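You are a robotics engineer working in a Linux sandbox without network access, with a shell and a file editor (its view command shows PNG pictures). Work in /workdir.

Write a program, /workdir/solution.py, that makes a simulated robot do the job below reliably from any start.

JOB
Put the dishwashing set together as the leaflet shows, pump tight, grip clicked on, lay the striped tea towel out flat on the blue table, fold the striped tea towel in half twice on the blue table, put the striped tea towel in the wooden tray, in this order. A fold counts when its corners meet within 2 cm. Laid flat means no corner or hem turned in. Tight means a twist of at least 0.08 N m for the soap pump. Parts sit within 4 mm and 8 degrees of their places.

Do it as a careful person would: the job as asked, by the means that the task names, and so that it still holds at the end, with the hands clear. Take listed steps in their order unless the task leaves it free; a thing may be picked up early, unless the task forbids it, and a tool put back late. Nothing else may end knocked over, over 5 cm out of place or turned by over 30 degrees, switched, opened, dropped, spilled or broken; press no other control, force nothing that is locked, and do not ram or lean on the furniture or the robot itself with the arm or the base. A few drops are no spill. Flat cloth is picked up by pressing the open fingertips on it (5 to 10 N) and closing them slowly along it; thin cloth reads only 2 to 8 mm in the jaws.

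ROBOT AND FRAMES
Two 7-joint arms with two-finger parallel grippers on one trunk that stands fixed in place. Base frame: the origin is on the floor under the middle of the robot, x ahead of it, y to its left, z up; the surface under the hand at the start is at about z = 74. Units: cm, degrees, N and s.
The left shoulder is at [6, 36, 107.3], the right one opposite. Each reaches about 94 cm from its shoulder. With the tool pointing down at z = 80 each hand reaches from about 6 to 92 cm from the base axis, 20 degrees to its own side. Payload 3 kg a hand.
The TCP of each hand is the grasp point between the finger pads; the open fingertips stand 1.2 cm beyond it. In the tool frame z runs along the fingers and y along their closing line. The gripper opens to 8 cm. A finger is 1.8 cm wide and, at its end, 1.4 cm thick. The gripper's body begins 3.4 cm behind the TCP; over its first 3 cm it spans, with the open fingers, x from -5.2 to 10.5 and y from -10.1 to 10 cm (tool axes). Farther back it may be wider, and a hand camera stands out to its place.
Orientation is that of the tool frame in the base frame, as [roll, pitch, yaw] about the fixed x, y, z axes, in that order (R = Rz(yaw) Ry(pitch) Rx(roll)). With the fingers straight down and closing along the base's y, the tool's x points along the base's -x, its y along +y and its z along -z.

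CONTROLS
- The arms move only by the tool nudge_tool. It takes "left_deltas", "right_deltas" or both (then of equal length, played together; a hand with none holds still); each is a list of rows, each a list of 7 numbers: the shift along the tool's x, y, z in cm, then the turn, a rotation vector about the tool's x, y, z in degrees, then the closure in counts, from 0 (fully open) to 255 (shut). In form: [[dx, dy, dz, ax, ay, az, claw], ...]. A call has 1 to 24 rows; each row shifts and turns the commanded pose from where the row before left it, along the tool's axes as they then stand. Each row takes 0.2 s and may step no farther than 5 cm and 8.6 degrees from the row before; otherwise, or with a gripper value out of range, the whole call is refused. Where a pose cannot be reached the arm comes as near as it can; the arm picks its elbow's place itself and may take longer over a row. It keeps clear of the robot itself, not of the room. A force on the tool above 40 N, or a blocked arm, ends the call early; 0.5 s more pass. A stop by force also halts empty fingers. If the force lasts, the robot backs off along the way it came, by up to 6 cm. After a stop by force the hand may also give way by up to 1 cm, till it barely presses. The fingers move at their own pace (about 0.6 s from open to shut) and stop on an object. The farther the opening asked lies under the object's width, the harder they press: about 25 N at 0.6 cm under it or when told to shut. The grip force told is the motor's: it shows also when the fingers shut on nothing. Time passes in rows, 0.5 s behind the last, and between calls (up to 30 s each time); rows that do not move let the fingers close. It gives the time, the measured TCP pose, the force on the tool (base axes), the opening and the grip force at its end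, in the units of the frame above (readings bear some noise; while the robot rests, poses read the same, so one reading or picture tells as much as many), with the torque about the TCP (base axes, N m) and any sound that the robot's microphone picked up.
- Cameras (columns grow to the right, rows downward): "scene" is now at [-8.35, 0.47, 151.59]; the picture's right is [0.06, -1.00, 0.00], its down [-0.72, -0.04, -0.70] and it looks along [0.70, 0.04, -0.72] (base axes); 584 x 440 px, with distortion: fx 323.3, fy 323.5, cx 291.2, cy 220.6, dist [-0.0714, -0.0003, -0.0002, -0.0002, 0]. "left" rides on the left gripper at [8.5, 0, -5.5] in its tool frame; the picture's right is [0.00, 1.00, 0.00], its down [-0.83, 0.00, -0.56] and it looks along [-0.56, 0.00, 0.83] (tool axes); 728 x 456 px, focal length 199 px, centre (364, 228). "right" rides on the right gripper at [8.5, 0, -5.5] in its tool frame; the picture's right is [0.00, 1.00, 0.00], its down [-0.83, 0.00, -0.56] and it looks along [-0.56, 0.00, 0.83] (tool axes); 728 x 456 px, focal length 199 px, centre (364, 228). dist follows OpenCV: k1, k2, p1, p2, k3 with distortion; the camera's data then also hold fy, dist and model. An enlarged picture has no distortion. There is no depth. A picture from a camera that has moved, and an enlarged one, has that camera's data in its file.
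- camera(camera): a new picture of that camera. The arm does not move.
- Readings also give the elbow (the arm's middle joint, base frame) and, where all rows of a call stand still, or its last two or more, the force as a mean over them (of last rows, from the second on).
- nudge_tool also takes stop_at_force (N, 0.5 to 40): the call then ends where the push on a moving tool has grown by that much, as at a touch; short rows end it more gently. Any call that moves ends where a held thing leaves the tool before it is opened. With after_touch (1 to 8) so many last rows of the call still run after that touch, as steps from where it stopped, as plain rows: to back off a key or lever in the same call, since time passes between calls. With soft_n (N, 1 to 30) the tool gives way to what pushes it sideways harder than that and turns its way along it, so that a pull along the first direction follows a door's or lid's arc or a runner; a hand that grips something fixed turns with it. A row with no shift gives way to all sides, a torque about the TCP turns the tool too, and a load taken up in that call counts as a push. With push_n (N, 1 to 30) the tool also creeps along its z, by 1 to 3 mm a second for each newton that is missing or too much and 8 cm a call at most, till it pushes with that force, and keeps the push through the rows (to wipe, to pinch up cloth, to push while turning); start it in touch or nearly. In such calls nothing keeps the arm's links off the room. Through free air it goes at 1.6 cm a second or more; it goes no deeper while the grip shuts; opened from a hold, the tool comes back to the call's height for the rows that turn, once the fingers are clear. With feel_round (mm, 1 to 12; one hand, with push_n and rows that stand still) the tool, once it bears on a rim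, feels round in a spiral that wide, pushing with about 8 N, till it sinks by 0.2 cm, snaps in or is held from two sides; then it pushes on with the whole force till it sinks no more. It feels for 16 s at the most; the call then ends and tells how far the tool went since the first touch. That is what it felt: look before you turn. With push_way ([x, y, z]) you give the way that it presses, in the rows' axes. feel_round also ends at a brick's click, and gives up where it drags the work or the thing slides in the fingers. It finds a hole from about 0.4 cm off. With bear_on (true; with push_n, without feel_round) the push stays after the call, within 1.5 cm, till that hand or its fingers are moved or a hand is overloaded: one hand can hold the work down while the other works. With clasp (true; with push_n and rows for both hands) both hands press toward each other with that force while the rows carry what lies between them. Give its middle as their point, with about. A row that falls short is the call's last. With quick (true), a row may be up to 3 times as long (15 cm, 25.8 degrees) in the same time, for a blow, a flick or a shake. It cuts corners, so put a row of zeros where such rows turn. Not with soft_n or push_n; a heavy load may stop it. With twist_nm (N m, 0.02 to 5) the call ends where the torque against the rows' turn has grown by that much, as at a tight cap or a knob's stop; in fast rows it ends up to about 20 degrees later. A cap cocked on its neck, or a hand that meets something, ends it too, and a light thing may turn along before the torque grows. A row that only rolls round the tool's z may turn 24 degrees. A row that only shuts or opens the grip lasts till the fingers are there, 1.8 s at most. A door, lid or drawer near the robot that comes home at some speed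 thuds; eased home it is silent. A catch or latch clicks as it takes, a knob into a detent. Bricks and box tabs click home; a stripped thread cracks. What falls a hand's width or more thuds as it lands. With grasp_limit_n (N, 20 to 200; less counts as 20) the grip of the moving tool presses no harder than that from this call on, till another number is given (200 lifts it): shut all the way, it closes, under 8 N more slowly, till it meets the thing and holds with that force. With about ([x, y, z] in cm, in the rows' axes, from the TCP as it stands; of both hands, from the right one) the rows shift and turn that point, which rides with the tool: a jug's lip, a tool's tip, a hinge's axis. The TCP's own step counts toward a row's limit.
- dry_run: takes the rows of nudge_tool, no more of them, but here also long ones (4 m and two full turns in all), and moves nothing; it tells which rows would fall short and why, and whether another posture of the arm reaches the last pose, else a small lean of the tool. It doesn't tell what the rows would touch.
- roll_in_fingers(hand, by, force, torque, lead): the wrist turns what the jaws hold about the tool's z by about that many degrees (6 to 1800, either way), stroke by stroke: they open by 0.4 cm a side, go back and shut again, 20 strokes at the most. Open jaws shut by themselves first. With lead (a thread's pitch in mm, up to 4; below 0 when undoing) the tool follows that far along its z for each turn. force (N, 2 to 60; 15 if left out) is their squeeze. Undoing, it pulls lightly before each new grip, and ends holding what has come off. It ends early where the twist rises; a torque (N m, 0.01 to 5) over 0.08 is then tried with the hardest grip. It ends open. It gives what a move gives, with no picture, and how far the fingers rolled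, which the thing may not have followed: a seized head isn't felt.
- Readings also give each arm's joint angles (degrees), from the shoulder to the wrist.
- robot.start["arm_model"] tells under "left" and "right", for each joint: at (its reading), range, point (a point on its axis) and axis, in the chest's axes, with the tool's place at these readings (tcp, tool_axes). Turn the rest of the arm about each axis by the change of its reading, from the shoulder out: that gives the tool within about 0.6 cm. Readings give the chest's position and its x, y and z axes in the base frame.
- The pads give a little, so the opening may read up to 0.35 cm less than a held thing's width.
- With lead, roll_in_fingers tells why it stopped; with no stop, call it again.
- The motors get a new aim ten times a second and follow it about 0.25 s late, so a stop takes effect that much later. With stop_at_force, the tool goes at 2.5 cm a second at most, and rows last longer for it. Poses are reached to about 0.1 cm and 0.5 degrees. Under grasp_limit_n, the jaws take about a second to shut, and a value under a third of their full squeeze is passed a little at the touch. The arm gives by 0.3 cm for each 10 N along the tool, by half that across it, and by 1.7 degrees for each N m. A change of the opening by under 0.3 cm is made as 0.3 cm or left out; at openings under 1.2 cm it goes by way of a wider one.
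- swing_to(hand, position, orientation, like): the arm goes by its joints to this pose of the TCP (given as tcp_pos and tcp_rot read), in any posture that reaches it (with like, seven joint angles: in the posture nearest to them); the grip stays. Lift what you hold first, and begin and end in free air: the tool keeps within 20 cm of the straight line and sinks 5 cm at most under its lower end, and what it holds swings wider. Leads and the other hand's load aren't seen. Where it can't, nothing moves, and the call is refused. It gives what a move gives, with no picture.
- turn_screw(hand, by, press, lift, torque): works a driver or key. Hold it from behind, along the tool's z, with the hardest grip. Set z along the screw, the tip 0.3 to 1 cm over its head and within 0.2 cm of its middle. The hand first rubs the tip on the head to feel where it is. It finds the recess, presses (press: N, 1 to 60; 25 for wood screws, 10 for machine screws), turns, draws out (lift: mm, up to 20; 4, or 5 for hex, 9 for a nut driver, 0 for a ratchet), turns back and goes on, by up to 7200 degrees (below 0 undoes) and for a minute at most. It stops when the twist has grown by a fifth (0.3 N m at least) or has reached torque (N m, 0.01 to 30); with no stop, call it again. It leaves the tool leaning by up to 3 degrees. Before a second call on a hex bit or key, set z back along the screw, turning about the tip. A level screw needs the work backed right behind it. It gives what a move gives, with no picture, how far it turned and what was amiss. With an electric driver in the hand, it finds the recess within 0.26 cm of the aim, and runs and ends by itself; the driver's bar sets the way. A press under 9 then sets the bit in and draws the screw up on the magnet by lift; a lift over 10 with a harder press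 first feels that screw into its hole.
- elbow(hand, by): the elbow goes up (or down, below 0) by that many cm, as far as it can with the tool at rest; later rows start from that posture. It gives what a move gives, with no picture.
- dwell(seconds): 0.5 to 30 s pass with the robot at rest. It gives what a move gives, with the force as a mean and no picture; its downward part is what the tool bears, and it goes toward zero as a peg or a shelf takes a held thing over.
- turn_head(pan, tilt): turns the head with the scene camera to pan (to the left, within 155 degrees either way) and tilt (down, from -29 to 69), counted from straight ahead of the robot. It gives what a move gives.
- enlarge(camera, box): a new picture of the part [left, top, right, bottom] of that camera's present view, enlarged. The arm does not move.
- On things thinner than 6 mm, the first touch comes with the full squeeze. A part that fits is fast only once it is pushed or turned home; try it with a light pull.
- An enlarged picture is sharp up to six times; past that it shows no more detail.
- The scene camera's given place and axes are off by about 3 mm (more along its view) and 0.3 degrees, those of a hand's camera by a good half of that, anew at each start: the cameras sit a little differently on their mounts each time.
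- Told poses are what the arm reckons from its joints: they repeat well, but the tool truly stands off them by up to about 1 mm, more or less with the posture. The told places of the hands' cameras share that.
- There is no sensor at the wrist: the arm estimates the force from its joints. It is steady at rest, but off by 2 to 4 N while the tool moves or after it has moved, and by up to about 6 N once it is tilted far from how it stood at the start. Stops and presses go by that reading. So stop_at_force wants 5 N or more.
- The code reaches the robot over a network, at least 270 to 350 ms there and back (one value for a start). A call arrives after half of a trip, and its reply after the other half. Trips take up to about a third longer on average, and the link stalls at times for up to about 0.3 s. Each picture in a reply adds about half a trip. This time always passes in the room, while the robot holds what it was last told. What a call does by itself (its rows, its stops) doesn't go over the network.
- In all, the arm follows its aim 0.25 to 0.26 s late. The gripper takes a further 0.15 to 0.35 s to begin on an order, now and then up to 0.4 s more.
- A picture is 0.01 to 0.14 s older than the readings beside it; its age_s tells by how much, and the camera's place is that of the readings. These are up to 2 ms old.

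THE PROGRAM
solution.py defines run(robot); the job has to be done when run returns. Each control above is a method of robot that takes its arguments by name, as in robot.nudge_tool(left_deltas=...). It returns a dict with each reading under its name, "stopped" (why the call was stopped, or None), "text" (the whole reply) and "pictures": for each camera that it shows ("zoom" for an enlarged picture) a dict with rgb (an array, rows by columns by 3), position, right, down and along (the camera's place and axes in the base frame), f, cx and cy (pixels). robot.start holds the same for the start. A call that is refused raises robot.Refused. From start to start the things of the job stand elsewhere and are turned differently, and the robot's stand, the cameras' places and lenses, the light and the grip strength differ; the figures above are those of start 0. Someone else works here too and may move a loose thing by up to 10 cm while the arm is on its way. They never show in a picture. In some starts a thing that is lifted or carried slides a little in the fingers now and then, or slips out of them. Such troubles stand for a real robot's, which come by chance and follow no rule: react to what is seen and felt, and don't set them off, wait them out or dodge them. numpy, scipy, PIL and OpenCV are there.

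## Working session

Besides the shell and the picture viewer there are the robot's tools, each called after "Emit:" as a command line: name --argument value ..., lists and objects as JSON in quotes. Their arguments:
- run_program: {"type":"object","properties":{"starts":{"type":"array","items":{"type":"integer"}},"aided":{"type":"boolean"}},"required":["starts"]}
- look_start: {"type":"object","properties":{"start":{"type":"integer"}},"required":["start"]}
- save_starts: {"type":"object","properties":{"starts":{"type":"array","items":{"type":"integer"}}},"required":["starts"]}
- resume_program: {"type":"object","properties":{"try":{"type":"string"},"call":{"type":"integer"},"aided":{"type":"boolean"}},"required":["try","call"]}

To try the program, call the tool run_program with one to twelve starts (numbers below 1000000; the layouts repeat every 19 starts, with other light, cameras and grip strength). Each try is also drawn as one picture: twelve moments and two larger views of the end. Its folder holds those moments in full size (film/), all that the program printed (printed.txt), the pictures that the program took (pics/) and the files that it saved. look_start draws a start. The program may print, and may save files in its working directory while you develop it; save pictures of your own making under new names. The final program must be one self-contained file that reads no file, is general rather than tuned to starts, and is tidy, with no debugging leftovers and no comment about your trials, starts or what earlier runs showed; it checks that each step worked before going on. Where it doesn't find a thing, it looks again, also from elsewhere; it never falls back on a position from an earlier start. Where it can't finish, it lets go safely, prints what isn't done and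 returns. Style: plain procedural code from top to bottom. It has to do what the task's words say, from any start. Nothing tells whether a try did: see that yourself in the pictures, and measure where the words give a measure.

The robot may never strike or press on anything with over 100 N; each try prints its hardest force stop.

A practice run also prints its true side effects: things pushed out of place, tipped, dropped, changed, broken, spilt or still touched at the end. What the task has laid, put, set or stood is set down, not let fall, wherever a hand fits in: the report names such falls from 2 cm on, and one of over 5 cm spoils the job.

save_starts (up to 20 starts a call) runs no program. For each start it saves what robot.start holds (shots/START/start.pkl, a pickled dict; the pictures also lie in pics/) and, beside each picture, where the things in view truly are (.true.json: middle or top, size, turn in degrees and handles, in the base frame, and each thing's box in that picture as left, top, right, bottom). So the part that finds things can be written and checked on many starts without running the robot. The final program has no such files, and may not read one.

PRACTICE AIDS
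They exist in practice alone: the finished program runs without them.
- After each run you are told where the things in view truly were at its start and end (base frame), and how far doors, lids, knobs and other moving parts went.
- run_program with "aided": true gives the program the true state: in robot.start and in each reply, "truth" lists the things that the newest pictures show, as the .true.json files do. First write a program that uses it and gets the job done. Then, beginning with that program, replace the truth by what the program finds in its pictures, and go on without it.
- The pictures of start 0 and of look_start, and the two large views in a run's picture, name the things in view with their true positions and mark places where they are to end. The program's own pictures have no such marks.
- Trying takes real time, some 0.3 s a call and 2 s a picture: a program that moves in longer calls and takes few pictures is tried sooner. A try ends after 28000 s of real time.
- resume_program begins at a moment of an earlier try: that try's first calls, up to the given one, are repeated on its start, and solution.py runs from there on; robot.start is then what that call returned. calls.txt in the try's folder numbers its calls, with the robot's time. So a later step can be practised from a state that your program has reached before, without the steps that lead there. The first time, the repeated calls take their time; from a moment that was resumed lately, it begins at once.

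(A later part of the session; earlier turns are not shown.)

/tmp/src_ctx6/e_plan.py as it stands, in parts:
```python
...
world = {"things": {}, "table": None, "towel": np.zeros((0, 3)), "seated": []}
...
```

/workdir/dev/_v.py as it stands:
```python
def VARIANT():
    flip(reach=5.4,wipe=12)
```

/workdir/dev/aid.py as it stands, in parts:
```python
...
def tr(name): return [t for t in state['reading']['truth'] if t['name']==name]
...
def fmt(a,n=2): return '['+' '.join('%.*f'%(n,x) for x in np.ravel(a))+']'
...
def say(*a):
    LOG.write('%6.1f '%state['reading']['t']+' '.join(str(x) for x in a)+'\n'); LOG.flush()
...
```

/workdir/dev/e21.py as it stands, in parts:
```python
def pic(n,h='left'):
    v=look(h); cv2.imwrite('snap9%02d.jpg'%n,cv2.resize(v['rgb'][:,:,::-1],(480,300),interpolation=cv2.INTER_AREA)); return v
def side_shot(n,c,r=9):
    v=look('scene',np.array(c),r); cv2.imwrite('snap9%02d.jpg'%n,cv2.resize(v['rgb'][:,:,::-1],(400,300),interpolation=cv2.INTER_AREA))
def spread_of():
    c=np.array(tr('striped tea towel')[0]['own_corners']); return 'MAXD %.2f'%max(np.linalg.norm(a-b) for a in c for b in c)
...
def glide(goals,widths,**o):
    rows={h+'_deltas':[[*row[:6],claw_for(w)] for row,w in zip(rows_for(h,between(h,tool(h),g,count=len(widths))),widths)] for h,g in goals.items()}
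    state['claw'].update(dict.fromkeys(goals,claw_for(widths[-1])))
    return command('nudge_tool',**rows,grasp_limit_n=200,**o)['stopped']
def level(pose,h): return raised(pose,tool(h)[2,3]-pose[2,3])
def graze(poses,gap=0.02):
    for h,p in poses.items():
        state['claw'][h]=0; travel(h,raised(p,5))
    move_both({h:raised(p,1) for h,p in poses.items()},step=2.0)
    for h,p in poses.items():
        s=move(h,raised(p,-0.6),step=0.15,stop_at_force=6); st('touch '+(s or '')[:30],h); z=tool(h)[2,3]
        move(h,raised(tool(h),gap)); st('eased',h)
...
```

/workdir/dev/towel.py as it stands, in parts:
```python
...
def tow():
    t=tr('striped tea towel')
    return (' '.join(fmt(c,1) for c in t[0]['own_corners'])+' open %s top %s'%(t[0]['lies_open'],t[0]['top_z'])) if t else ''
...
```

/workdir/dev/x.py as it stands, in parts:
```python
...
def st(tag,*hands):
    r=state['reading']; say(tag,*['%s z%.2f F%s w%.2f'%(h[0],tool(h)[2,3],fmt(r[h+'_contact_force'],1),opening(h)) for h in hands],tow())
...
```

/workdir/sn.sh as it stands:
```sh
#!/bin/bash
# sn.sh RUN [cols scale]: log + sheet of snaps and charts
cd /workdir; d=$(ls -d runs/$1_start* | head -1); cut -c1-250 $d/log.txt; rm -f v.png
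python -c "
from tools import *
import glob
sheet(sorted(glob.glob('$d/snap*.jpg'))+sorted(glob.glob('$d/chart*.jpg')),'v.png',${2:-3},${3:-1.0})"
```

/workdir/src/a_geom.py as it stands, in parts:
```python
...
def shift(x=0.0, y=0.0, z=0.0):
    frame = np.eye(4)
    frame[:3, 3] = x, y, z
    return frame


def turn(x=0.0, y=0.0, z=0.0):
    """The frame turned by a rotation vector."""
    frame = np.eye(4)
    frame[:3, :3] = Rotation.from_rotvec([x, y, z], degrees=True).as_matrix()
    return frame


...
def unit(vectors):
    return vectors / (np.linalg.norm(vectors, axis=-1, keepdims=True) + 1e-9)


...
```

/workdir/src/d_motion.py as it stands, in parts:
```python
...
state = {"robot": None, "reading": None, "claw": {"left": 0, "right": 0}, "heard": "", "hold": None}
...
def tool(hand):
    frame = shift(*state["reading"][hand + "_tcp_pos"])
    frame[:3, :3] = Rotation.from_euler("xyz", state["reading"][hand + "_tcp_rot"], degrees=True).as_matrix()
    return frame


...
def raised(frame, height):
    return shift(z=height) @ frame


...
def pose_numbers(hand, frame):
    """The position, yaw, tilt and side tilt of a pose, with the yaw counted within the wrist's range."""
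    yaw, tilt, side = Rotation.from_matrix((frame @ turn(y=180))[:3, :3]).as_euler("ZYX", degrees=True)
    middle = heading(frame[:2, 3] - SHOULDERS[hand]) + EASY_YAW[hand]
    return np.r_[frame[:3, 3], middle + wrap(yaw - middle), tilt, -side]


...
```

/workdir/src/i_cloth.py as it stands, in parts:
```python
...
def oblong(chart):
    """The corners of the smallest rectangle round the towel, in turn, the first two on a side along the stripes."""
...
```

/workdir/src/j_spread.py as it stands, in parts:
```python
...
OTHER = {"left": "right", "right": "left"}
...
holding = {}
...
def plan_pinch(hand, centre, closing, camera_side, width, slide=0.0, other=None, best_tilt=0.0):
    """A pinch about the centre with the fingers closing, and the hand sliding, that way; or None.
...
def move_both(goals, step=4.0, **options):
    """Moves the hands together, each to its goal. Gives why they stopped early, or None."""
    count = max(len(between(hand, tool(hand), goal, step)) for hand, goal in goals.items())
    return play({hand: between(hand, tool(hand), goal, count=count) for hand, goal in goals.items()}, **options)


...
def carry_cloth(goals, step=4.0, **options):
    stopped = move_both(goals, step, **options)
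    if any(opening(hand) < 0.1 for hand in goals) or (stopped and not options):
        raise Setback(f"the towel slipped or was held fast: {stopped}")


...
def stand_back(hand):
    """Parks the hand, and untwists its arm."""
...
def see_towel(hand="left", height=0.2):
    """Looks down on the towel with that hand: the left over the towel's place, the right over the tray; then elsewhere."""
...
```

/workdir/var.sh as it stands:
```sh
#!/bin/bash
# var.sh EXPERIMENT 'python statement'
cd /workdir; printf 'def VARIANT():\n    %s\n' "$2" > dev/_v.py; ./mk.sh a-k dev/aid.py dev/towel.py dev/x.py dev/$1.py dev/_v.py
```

```bash
cd /workdir; ./sn.sh 043 4 1.0
```

```text
 862.3 table ((39.9, 99.9), (-65.0, 55.0)) leaflet None [41.2 -1.7 74.1] [72.7 -2.1 75.0] [72.5 -1.3 75.1] [41.5 -1.3 74.2] open 0.52 top 75.3
 868.9 chart #0 area 0.54 [41.2 -1.7 74.1] [72.7 -2.1 75.0] [72.5 -1.3 75.1] [41.5 -1.3 74.2] open 0.52 top 75.3
 868.9 oblong [73.7 -24.4 73.7 -0.8 41.1 -0.8 41.1 -24.4]
 874.7 left [71.6 -2.8 75.3 -130.0 9.0 -0.0] True
 874.7 right [71.7 -22.6 75.3 130.0 -0.0 -0.0] True
 890.1 touch stopped in row 9 (left hand):  l z75.40 F[2.0 0.0 2.9] w8.01 [41.2 -1.7 74.1] [72.7 -2.1 75.0] [72.5 -1.3 75.1] [41.5 -1.3 74.2] open 0.52 top 75.3
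 891.2 eased l z75.40 F[2.2 0.1 3.2] w8.01 [41.2 -1.7 74.1] [72.7 -2.1 75.0] [72.5 -1.3 75.1] [41.5 -1.3 74.2] open 0.52 top 75.3
 894.2 touch stopped in row 11 (right hand) r z75.24 F[0.8 -0.6 -0.4] w8.01 [41.2 -1.7 74.1] [72.7 -2.1 75.0] [72.5 -1.3 75.1] [41.5 -1.3 74.2] open 0.52 top 75.3
 895.4 eased r z75.24 F[0.7 -0.5 -0.6] w8.01 [41.2 -1.7 74.1] [72.7 -2.1 75.0] [72.5 -1.3 75.1] [41.5 -1.3 74.2] open 0.52 top 75.3
 900.1 shut l z75.40 F[2.4 -0.6 2.9] w0.39 r z75.26 F[5.0 -0.2 -2.6] w0.28 [42.2 -1.0 74.1] [71.2 -3.1 75.6] [71.4 -2.7 76.6] [42.4 -0.7 74.2] open 0.44 top 77.3
 900.1 radius 12.880192658521466
 902.0   at 9 5 [66.3 -4.0 80.3] [1.0 -1.2 1.4] [42.2 -1.0 74.1] [67.2 -3.0 80.5] [67.5 -2.6 81.5] [42.4 -0.7 74.2] open 0.39 top 81.9
 904.1   at 2 8 [59.5 -4.1 83.2] [1.7 -1.0 2.0] [42.2 -1.0 74.1] [60.4 -3.2 83.4] [60.6 -2.7 84.4] [42.4 -0.7 74.2] open 0.29 top 84.8
 906.2   at -5.4 3.0 [52.0 -4.1 78.4] [2.9 -0.5 0.9] [42.2 -1.0 74.1] [52.9 -3.1 78.5] [53.1 -2.7 79.6] [42.4 -0.7 74.2] open 0.25 top 80.0
 909.5 open [42.2 -1.0 74.1] [51.9 -4.5 78.9] [51.5 -3.8 80.0] [42.4 -0.7 74.2] open 0.26 top 80.0
 912.2 wiped [42.3 -0.9 74.1] [46.3 -5.4 77.1] [42.6 -3.4 79.1] [42.5 -0.5 74.2] open 0.25 top 79.1
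 915.5 wiped [42.8 -0.1 74.1] [40.1 -3.0 74.7] [39.4 -1.0 74.0] [43.1 0.3 74.2] open 0.26 top 78.0
 918.2 MAXD 4.36 [42.9 -0.1 74.1] [40.1 -2.7 75.2] [39.6 -0.7 74.0] [43.1 0.3 74.2] open 0.27 top 76.5
 930.3 chart #1 area 0.23 [42.9 -0.1 74.1] [40.1 -2.7 75.2] [39.6 -0.7 74.0] [43.1 0.3 74.2] open 0.27 top 76.5
```

View /workdir/v.png

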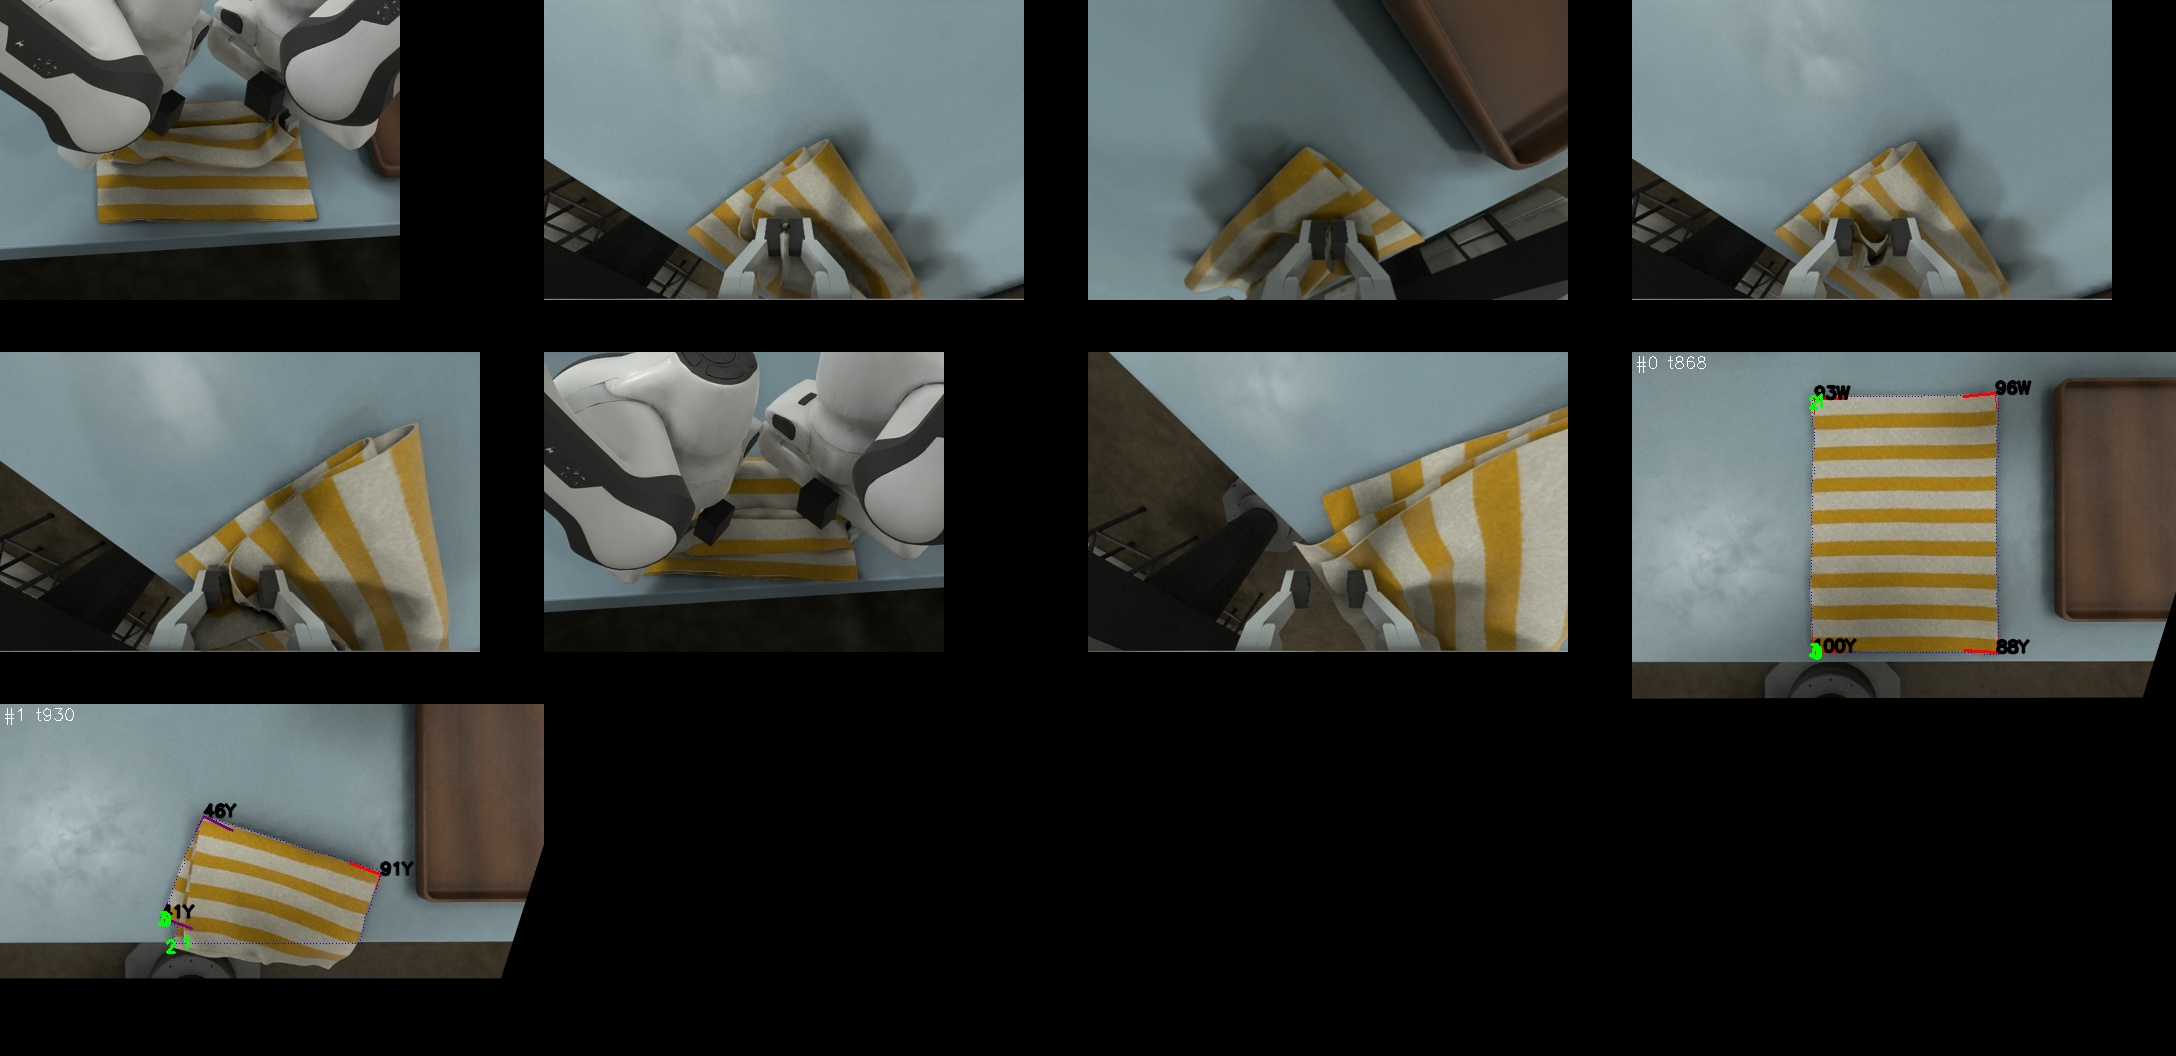

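```bash
cd /workdir
cat >> dev/e21.py <<'E'
def rel():
    c=np.array(tr('striped tea towel')[0]['own_corners']); return 'rel '+' '.join(fmt(q-c[0],1) for q in c[1:])+' '+spread_of()
def flip2(s=2.3,slide=1.8,reach=4.4,high=3.0,wipe=8.0,pitch=0,twist=40,gap=5,out=1.0,low=3.0):
    o=oblong(see_towel()[0]); f=world['table'][0][0]; say('oblong',fmt(o,1))
    for h in OTHER: stand_back(h)
    tips={'left':max(o,key=lambda p:p[0]+p[1])+[-0.4,-0.2],'right':max(o,key=lambda p:p[0]-p[1])+[-0.4,0.2]}; S={'left':-1,'right':1}
    xf=o[:,0].mean(); P={}; Q={}
    for h in tips:
        d=unit(np.array([-1.,S[h]])); e=turn(z=S[h]*130)[:2,0]
        P[h]=plan_pinch(h,tips[h]+s*d,np.array([-e[1],e[0]]),-e,8); say(h,fmt(pose_numbers(h,P[h].pose),1),P[h].camera_out)
        Q[h]=shift(*slide*d)@P[h].pose
    holding.update(P); graze({h:p.pose for h,p in P.items()}); t=state['reading']['t']
    st_=glide({h:level(Q[h],h) for h in P},np.linspace(8,0,15)[1:]); glide({h:tool(h) for h in P},[0]); st('shut',*P)
    x0=Q['left'][0,3]; say('radius',x0-xf)
    def at(x,hh,share,dy=0): return {h:shift(xf+x-x0,-S[h]*dy,hh)@shift(*Q[h][:3,3])@turn(y=-pitch*share)@turn(z=-S[h]*twist*share)@shift(*-Q[h][:3,3])@Q[h] for h in P}
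    for x,hh,share in ((9,5,0.4),(2,8,0.8),(-reach,high,1)):
        carry_cloth(at(x,hh,share),step=1.5); say('  at',x,hh,fmt(tool('left')[:3,3],1),fmt(state['reading']['left_contact_force'],1),tow())
    side_shot(1,[xf-8,-12,76],16); pic(2); pic(3,'right')
    glide(at(-reach-gap/2,high,1,out/2),np.linspace(0,gap,4)[1:]); say('open',tow()); pic(4)
    glide(at(-reach-gap/2-wipe/2,low,1,out),[gap]*4); say('wiped',tow()); pic(5); pic(6,'right')
    glide(at(-reach-gap/2-wipe,low,1,out),[gap]*4); say('wiped',tow()); pic(7)
    holding.clear(); move_both({h:raised(tool(h),10) for h in P},step=2); say(rel(),tow())
    return see_towel()[0]
E
./var.sh e21 'flip2()'
```

```text
2299 solution.py
```

Emit:
resume_program --try "028_start18" --call 413 --aided true

```text
start 18: the program ran to its end; ended at 928 s after 32 calls; force stops 0; side effects: st grid on the floor; st pad1 on the floor; st pad2 on the floor; st bottle on the floor; st pump on the floor; st soap on the floor; picture: runs/044_start18/film.png
truly, at the start (base frame, cm): stoneware organizer middle [71.6, 26.5, 75.5], turned -102.0 degrees; drain insert middle [58.0, 20.5, 76.3], turned -15.0 degrees; scouring pad middle [64.9, 45.8, 76.5], turned -130.0 degrees; scouring pad middle [47.2, 13.4, 76.5], turned -122.0 degrees; amber soap bottle middle [70.8, -2.8, 79.1], turned 87.0 degrees; brush cup middle [47.3, -3.6, 75.4], turned 3.0 degrees; dish soap cake middle [54.3, 8.9, 74.6], turned -20.0 degrees; pot brush head middle [47.1, 21.9, 76.3], turned -96.0 degrees; soap pump middle [51.2, 6.6, 76.2], turned 33.0 degrees; pot brush grip middle [61.5, -1.3, 75.8], turned 40.0 degrees; striped tea towel middle [68.0, -15.7, 76.7], its own corners [[69.4, -14.0, 74.3], [78.9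, -8.5, 76.7], [66.7, -10.9, 79.8], [62.1, -27.8, 74.1]], 16% lying open; blue table top [69.9, -5.0, 74.0], turned -90.0 degrees; tray top [60.0, -42.0, 74.5], turned -90.0 degrees; pump stand middle [57.5, 34.0, 78.2], turned -90.0 degrees; wooden tray middle [60.0, -42.0, 75.1], turned -90.0 degrees
truly, at the end (base frame, cm): stoneware organizer middle [68.9, 40.0, 75.5], turned -82.0 degrees; drain insert middle [37.2, 67.5, 2.8], turned 31.0 degrees; scouring pad middle [42.8, 79.5, 1.7], turned 155.0 degrees; scouring pad middle [41.8, 75.5, 2.9], turned 154.0 degrees; amber soap bottle middle [55.7, 70.5, 2.9], turned 90.0 degrees; brush cup middle [-231.0, -580.0, -5998.7], turned -24.0 degrees; dish soap cake middle [30.0, 69.8, 2.1], turned -24.0 degrees; pot brush head middle [38.6, 71.0, 2.8], turned 133.0 degrees; soap pump middle [37.5, 75.3, 2.8], turned -93.0 degrees; pot brush grip middle [36.0, 79.4, 2.3], turned -146.0 degrees; striped tea towel middle [49.5, -12.1, 74.8], its own corners [[42.1, -1.1, 74.1], [44.1, -3.2, 76.0], [42.1, -1.9, 76.0], [42.3, -0.7, 74.2]], 27% lying open; blue table top [69.9, -5.0, 74.0], turned -90.0 degrees; tray top [60.0, -42.0, 74.5], turned -90.0 degrees
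```

```bash
cd /workdir; ./sn.sh 044 3 1.0
```

```text
 862.3 table ((39.9, 99.9), (-65.0, 55.0)) leaflet None [41.2 -1.7 74.1] [72.7 -2.1 75.0] [72.5 -1.3 75.1] [41.5 -1.3 74.2] open 0.52 top 75.3
 868.9 chart #0 area 0.54 [41.2 -1.7 74.1] [72.7 -2.1 75.0] [72.5 -1.3 75.1] [41.5 -1.3 74.2] open 0.52 top 75.3
 868.9 oblong [73.7 -24.4 73.7 -0.8 41.1 -0.8 41.1 -24.4]
 875.3 left [71.6 -2.8 75.3 -130.0 9.0 -0.0] True
 875.3 right [71.7 -22.6 75.3 130.0 -0.0 -0.0] True
 891.8 touch stopped in row 10 (left hand): l z75.37 F[2.3 -0.7 1.6] w8.01 [41.2 -1.7 74.1] [72.7 -2.1 75.0] [72.5 -1.3 75.1] [41.5 -1.3 74.2] open 0.52 top 75.3
 892.9 eased l z75.37 F[2.1 -1.2 1.1] w8.01 [41.2 -1.7 74.1] [72.7 -2.1 75.0] [72.5 -1.3 75.1] [41.5 -1.3 74.2] open 0.52 top 75.3
 895.8 touch stopped in row 10 (right hand) r z75.24 F[1.2 0.8 -2.3] w8.01 [41.2 -1.7 74.1] [72.7 -2.1 75.0] [72.5 -1.3 75.1] [41.5 -1.3 74.2] open 0.52 top 75.3
 896.8 eased r z75.25 F[1.4 0.4 -2.2] w8.01 [41.2 -1.7 74.1] [72.7 -2.1 75.0] [72.5 -1.3 75.1] [41.5 -1.3 74.2] open 0.52 top 75.3
 901.5 shut l z75.40 F[2.4 -2.3 2.2] w0.31 r z75.23 F[0.6 -0.9 -1.2] w0.25 [42.1 -1.1 74.1] [71.0 -3.2 75.6] [71.4 -2.8 76.7] [42.3 -0.7 74.2] open 0.45 top 77.6
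 901.5 radius 12.880196473218732
 903.5   at 9 5 [66.3 -4.0 80.1] [2.6 -2.3 -0.3] [42.1 -1.1 74.1] [66.9 -2.7 79.8] [67.0 -2.5 81.5] [42.3 -0.8 74.2] open 0.4 top 81.8
 906.3   at 2 8 [59.5 -4.1 83.4] [2.1 -1.2 0.2] [42.1 -1.1 74.1] [59.6 -2.6 83.1] [59.6 -2.5 84.8] [42.3 -0.8 74.2] open 0.31 top 85.2
 908.4   at -4.4 3.0 [53.0 -4.0 78.3] [1.3 -1.7 1.3] [42.1 -1.1 74.1] [52.9 -2.5 77.9] [52.9 -2.4 79.6] [42.3 -0.8 74.2] open 0.27 top 79.8
 911.6 open [42.1 -1.1 74.1] [51.9 -2.9 79.4] [51.5 -1.9 80.2] [42.3 -0.8 74.2] open 0.26 top 82.0
 913.9 wiped [42.1 -1.1 74.1] [46.9 -3.1 78.6] [45.6 -1.1 78.0] [42.3 -0.8 74.2] open 0.27 top 79.3
 916.7 wiped [42.1 -1.1 74.1] [44.1 -3.4 75.9] [42.2 -1.7 75.8] [42.3 -0.7 74.2] open 0.27 top 80.0
 919.4 rel [2.0 -2.1 1.9] [0.0 -0.8 1.9] [0.2 0.4 0.1] MAXD 3.57 [42.1 -1.1 74.1] [44.1 -3.2 76.0] [42.1 -1.9 76.0] [42.3 -0.7 74.2] open 0.27 top 79.8
 927.2 chart #1 area 0.28 [42.1 -1.1 74.1] [44.1 -3.2 76.0] [42.1 -1.9 76.0] [42.3 -0.7 74.2] open 0.27 top 79.8
```

View /workdir/v.png

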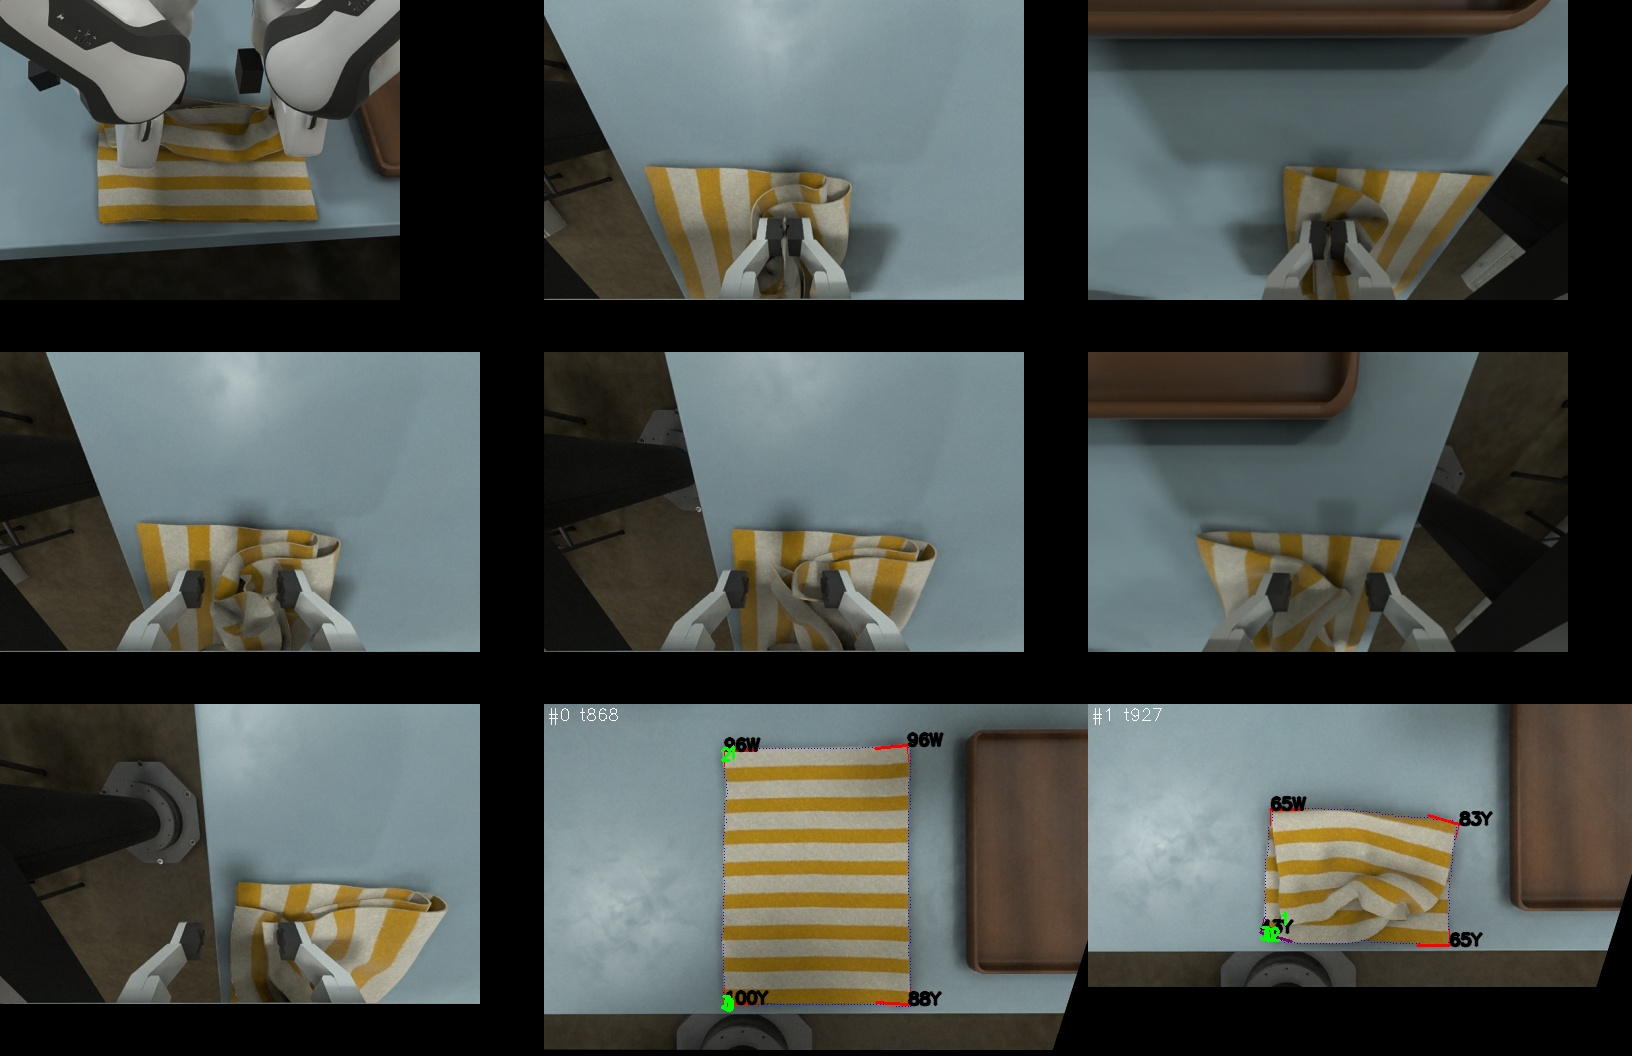

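```bash
cd /workdir && wc -l src/*.py dev/*.py
```

```text
   130 src/a_geom.py
    74 src/b_models.py
   112 src/c_fit.py
   178 src/c_gfind.py
   111 src/d_motion.py
    72 src/e_plan.py
    10 src/f_atowel.py
   165 src/f_look.py
   251 src/g_take.py
   294 src/h_set.py
   143 src/i_cloth.py
   293 src/j_spread.py
   133 src/k_fold.py
     2 dev/_v.py
    76 dev/aid.py
    21 dev/e1.py
     6 dev/e10.py
    10 dev/e11.py
    18 dev/e12.py
    12 dev/e12m.py
     7 dev/e13.py
    24 dev/e14.py
    23 dev/e15.py
    48 dev/e16.py
    31 dev/e17.py
    72 dev/e18.py
    77 dev/e19.py
    20 dev/e2.py
    22 dev/e20.py
   108 dev/e21.py
    50 dev/e3.py
    18 dev/e4.py
    23 dev/e5.py
     7 dev/e6.py
    17 dev/e7.py
    20 dev/e8.py
    21 dev/e9.py
    36 dev/lay.py
    67 dev/lib0.py
    35 dev/mock.py
    23 dev/t21.py
    93 dev/towel.py
    54 dev/x.py
  3007 total
```

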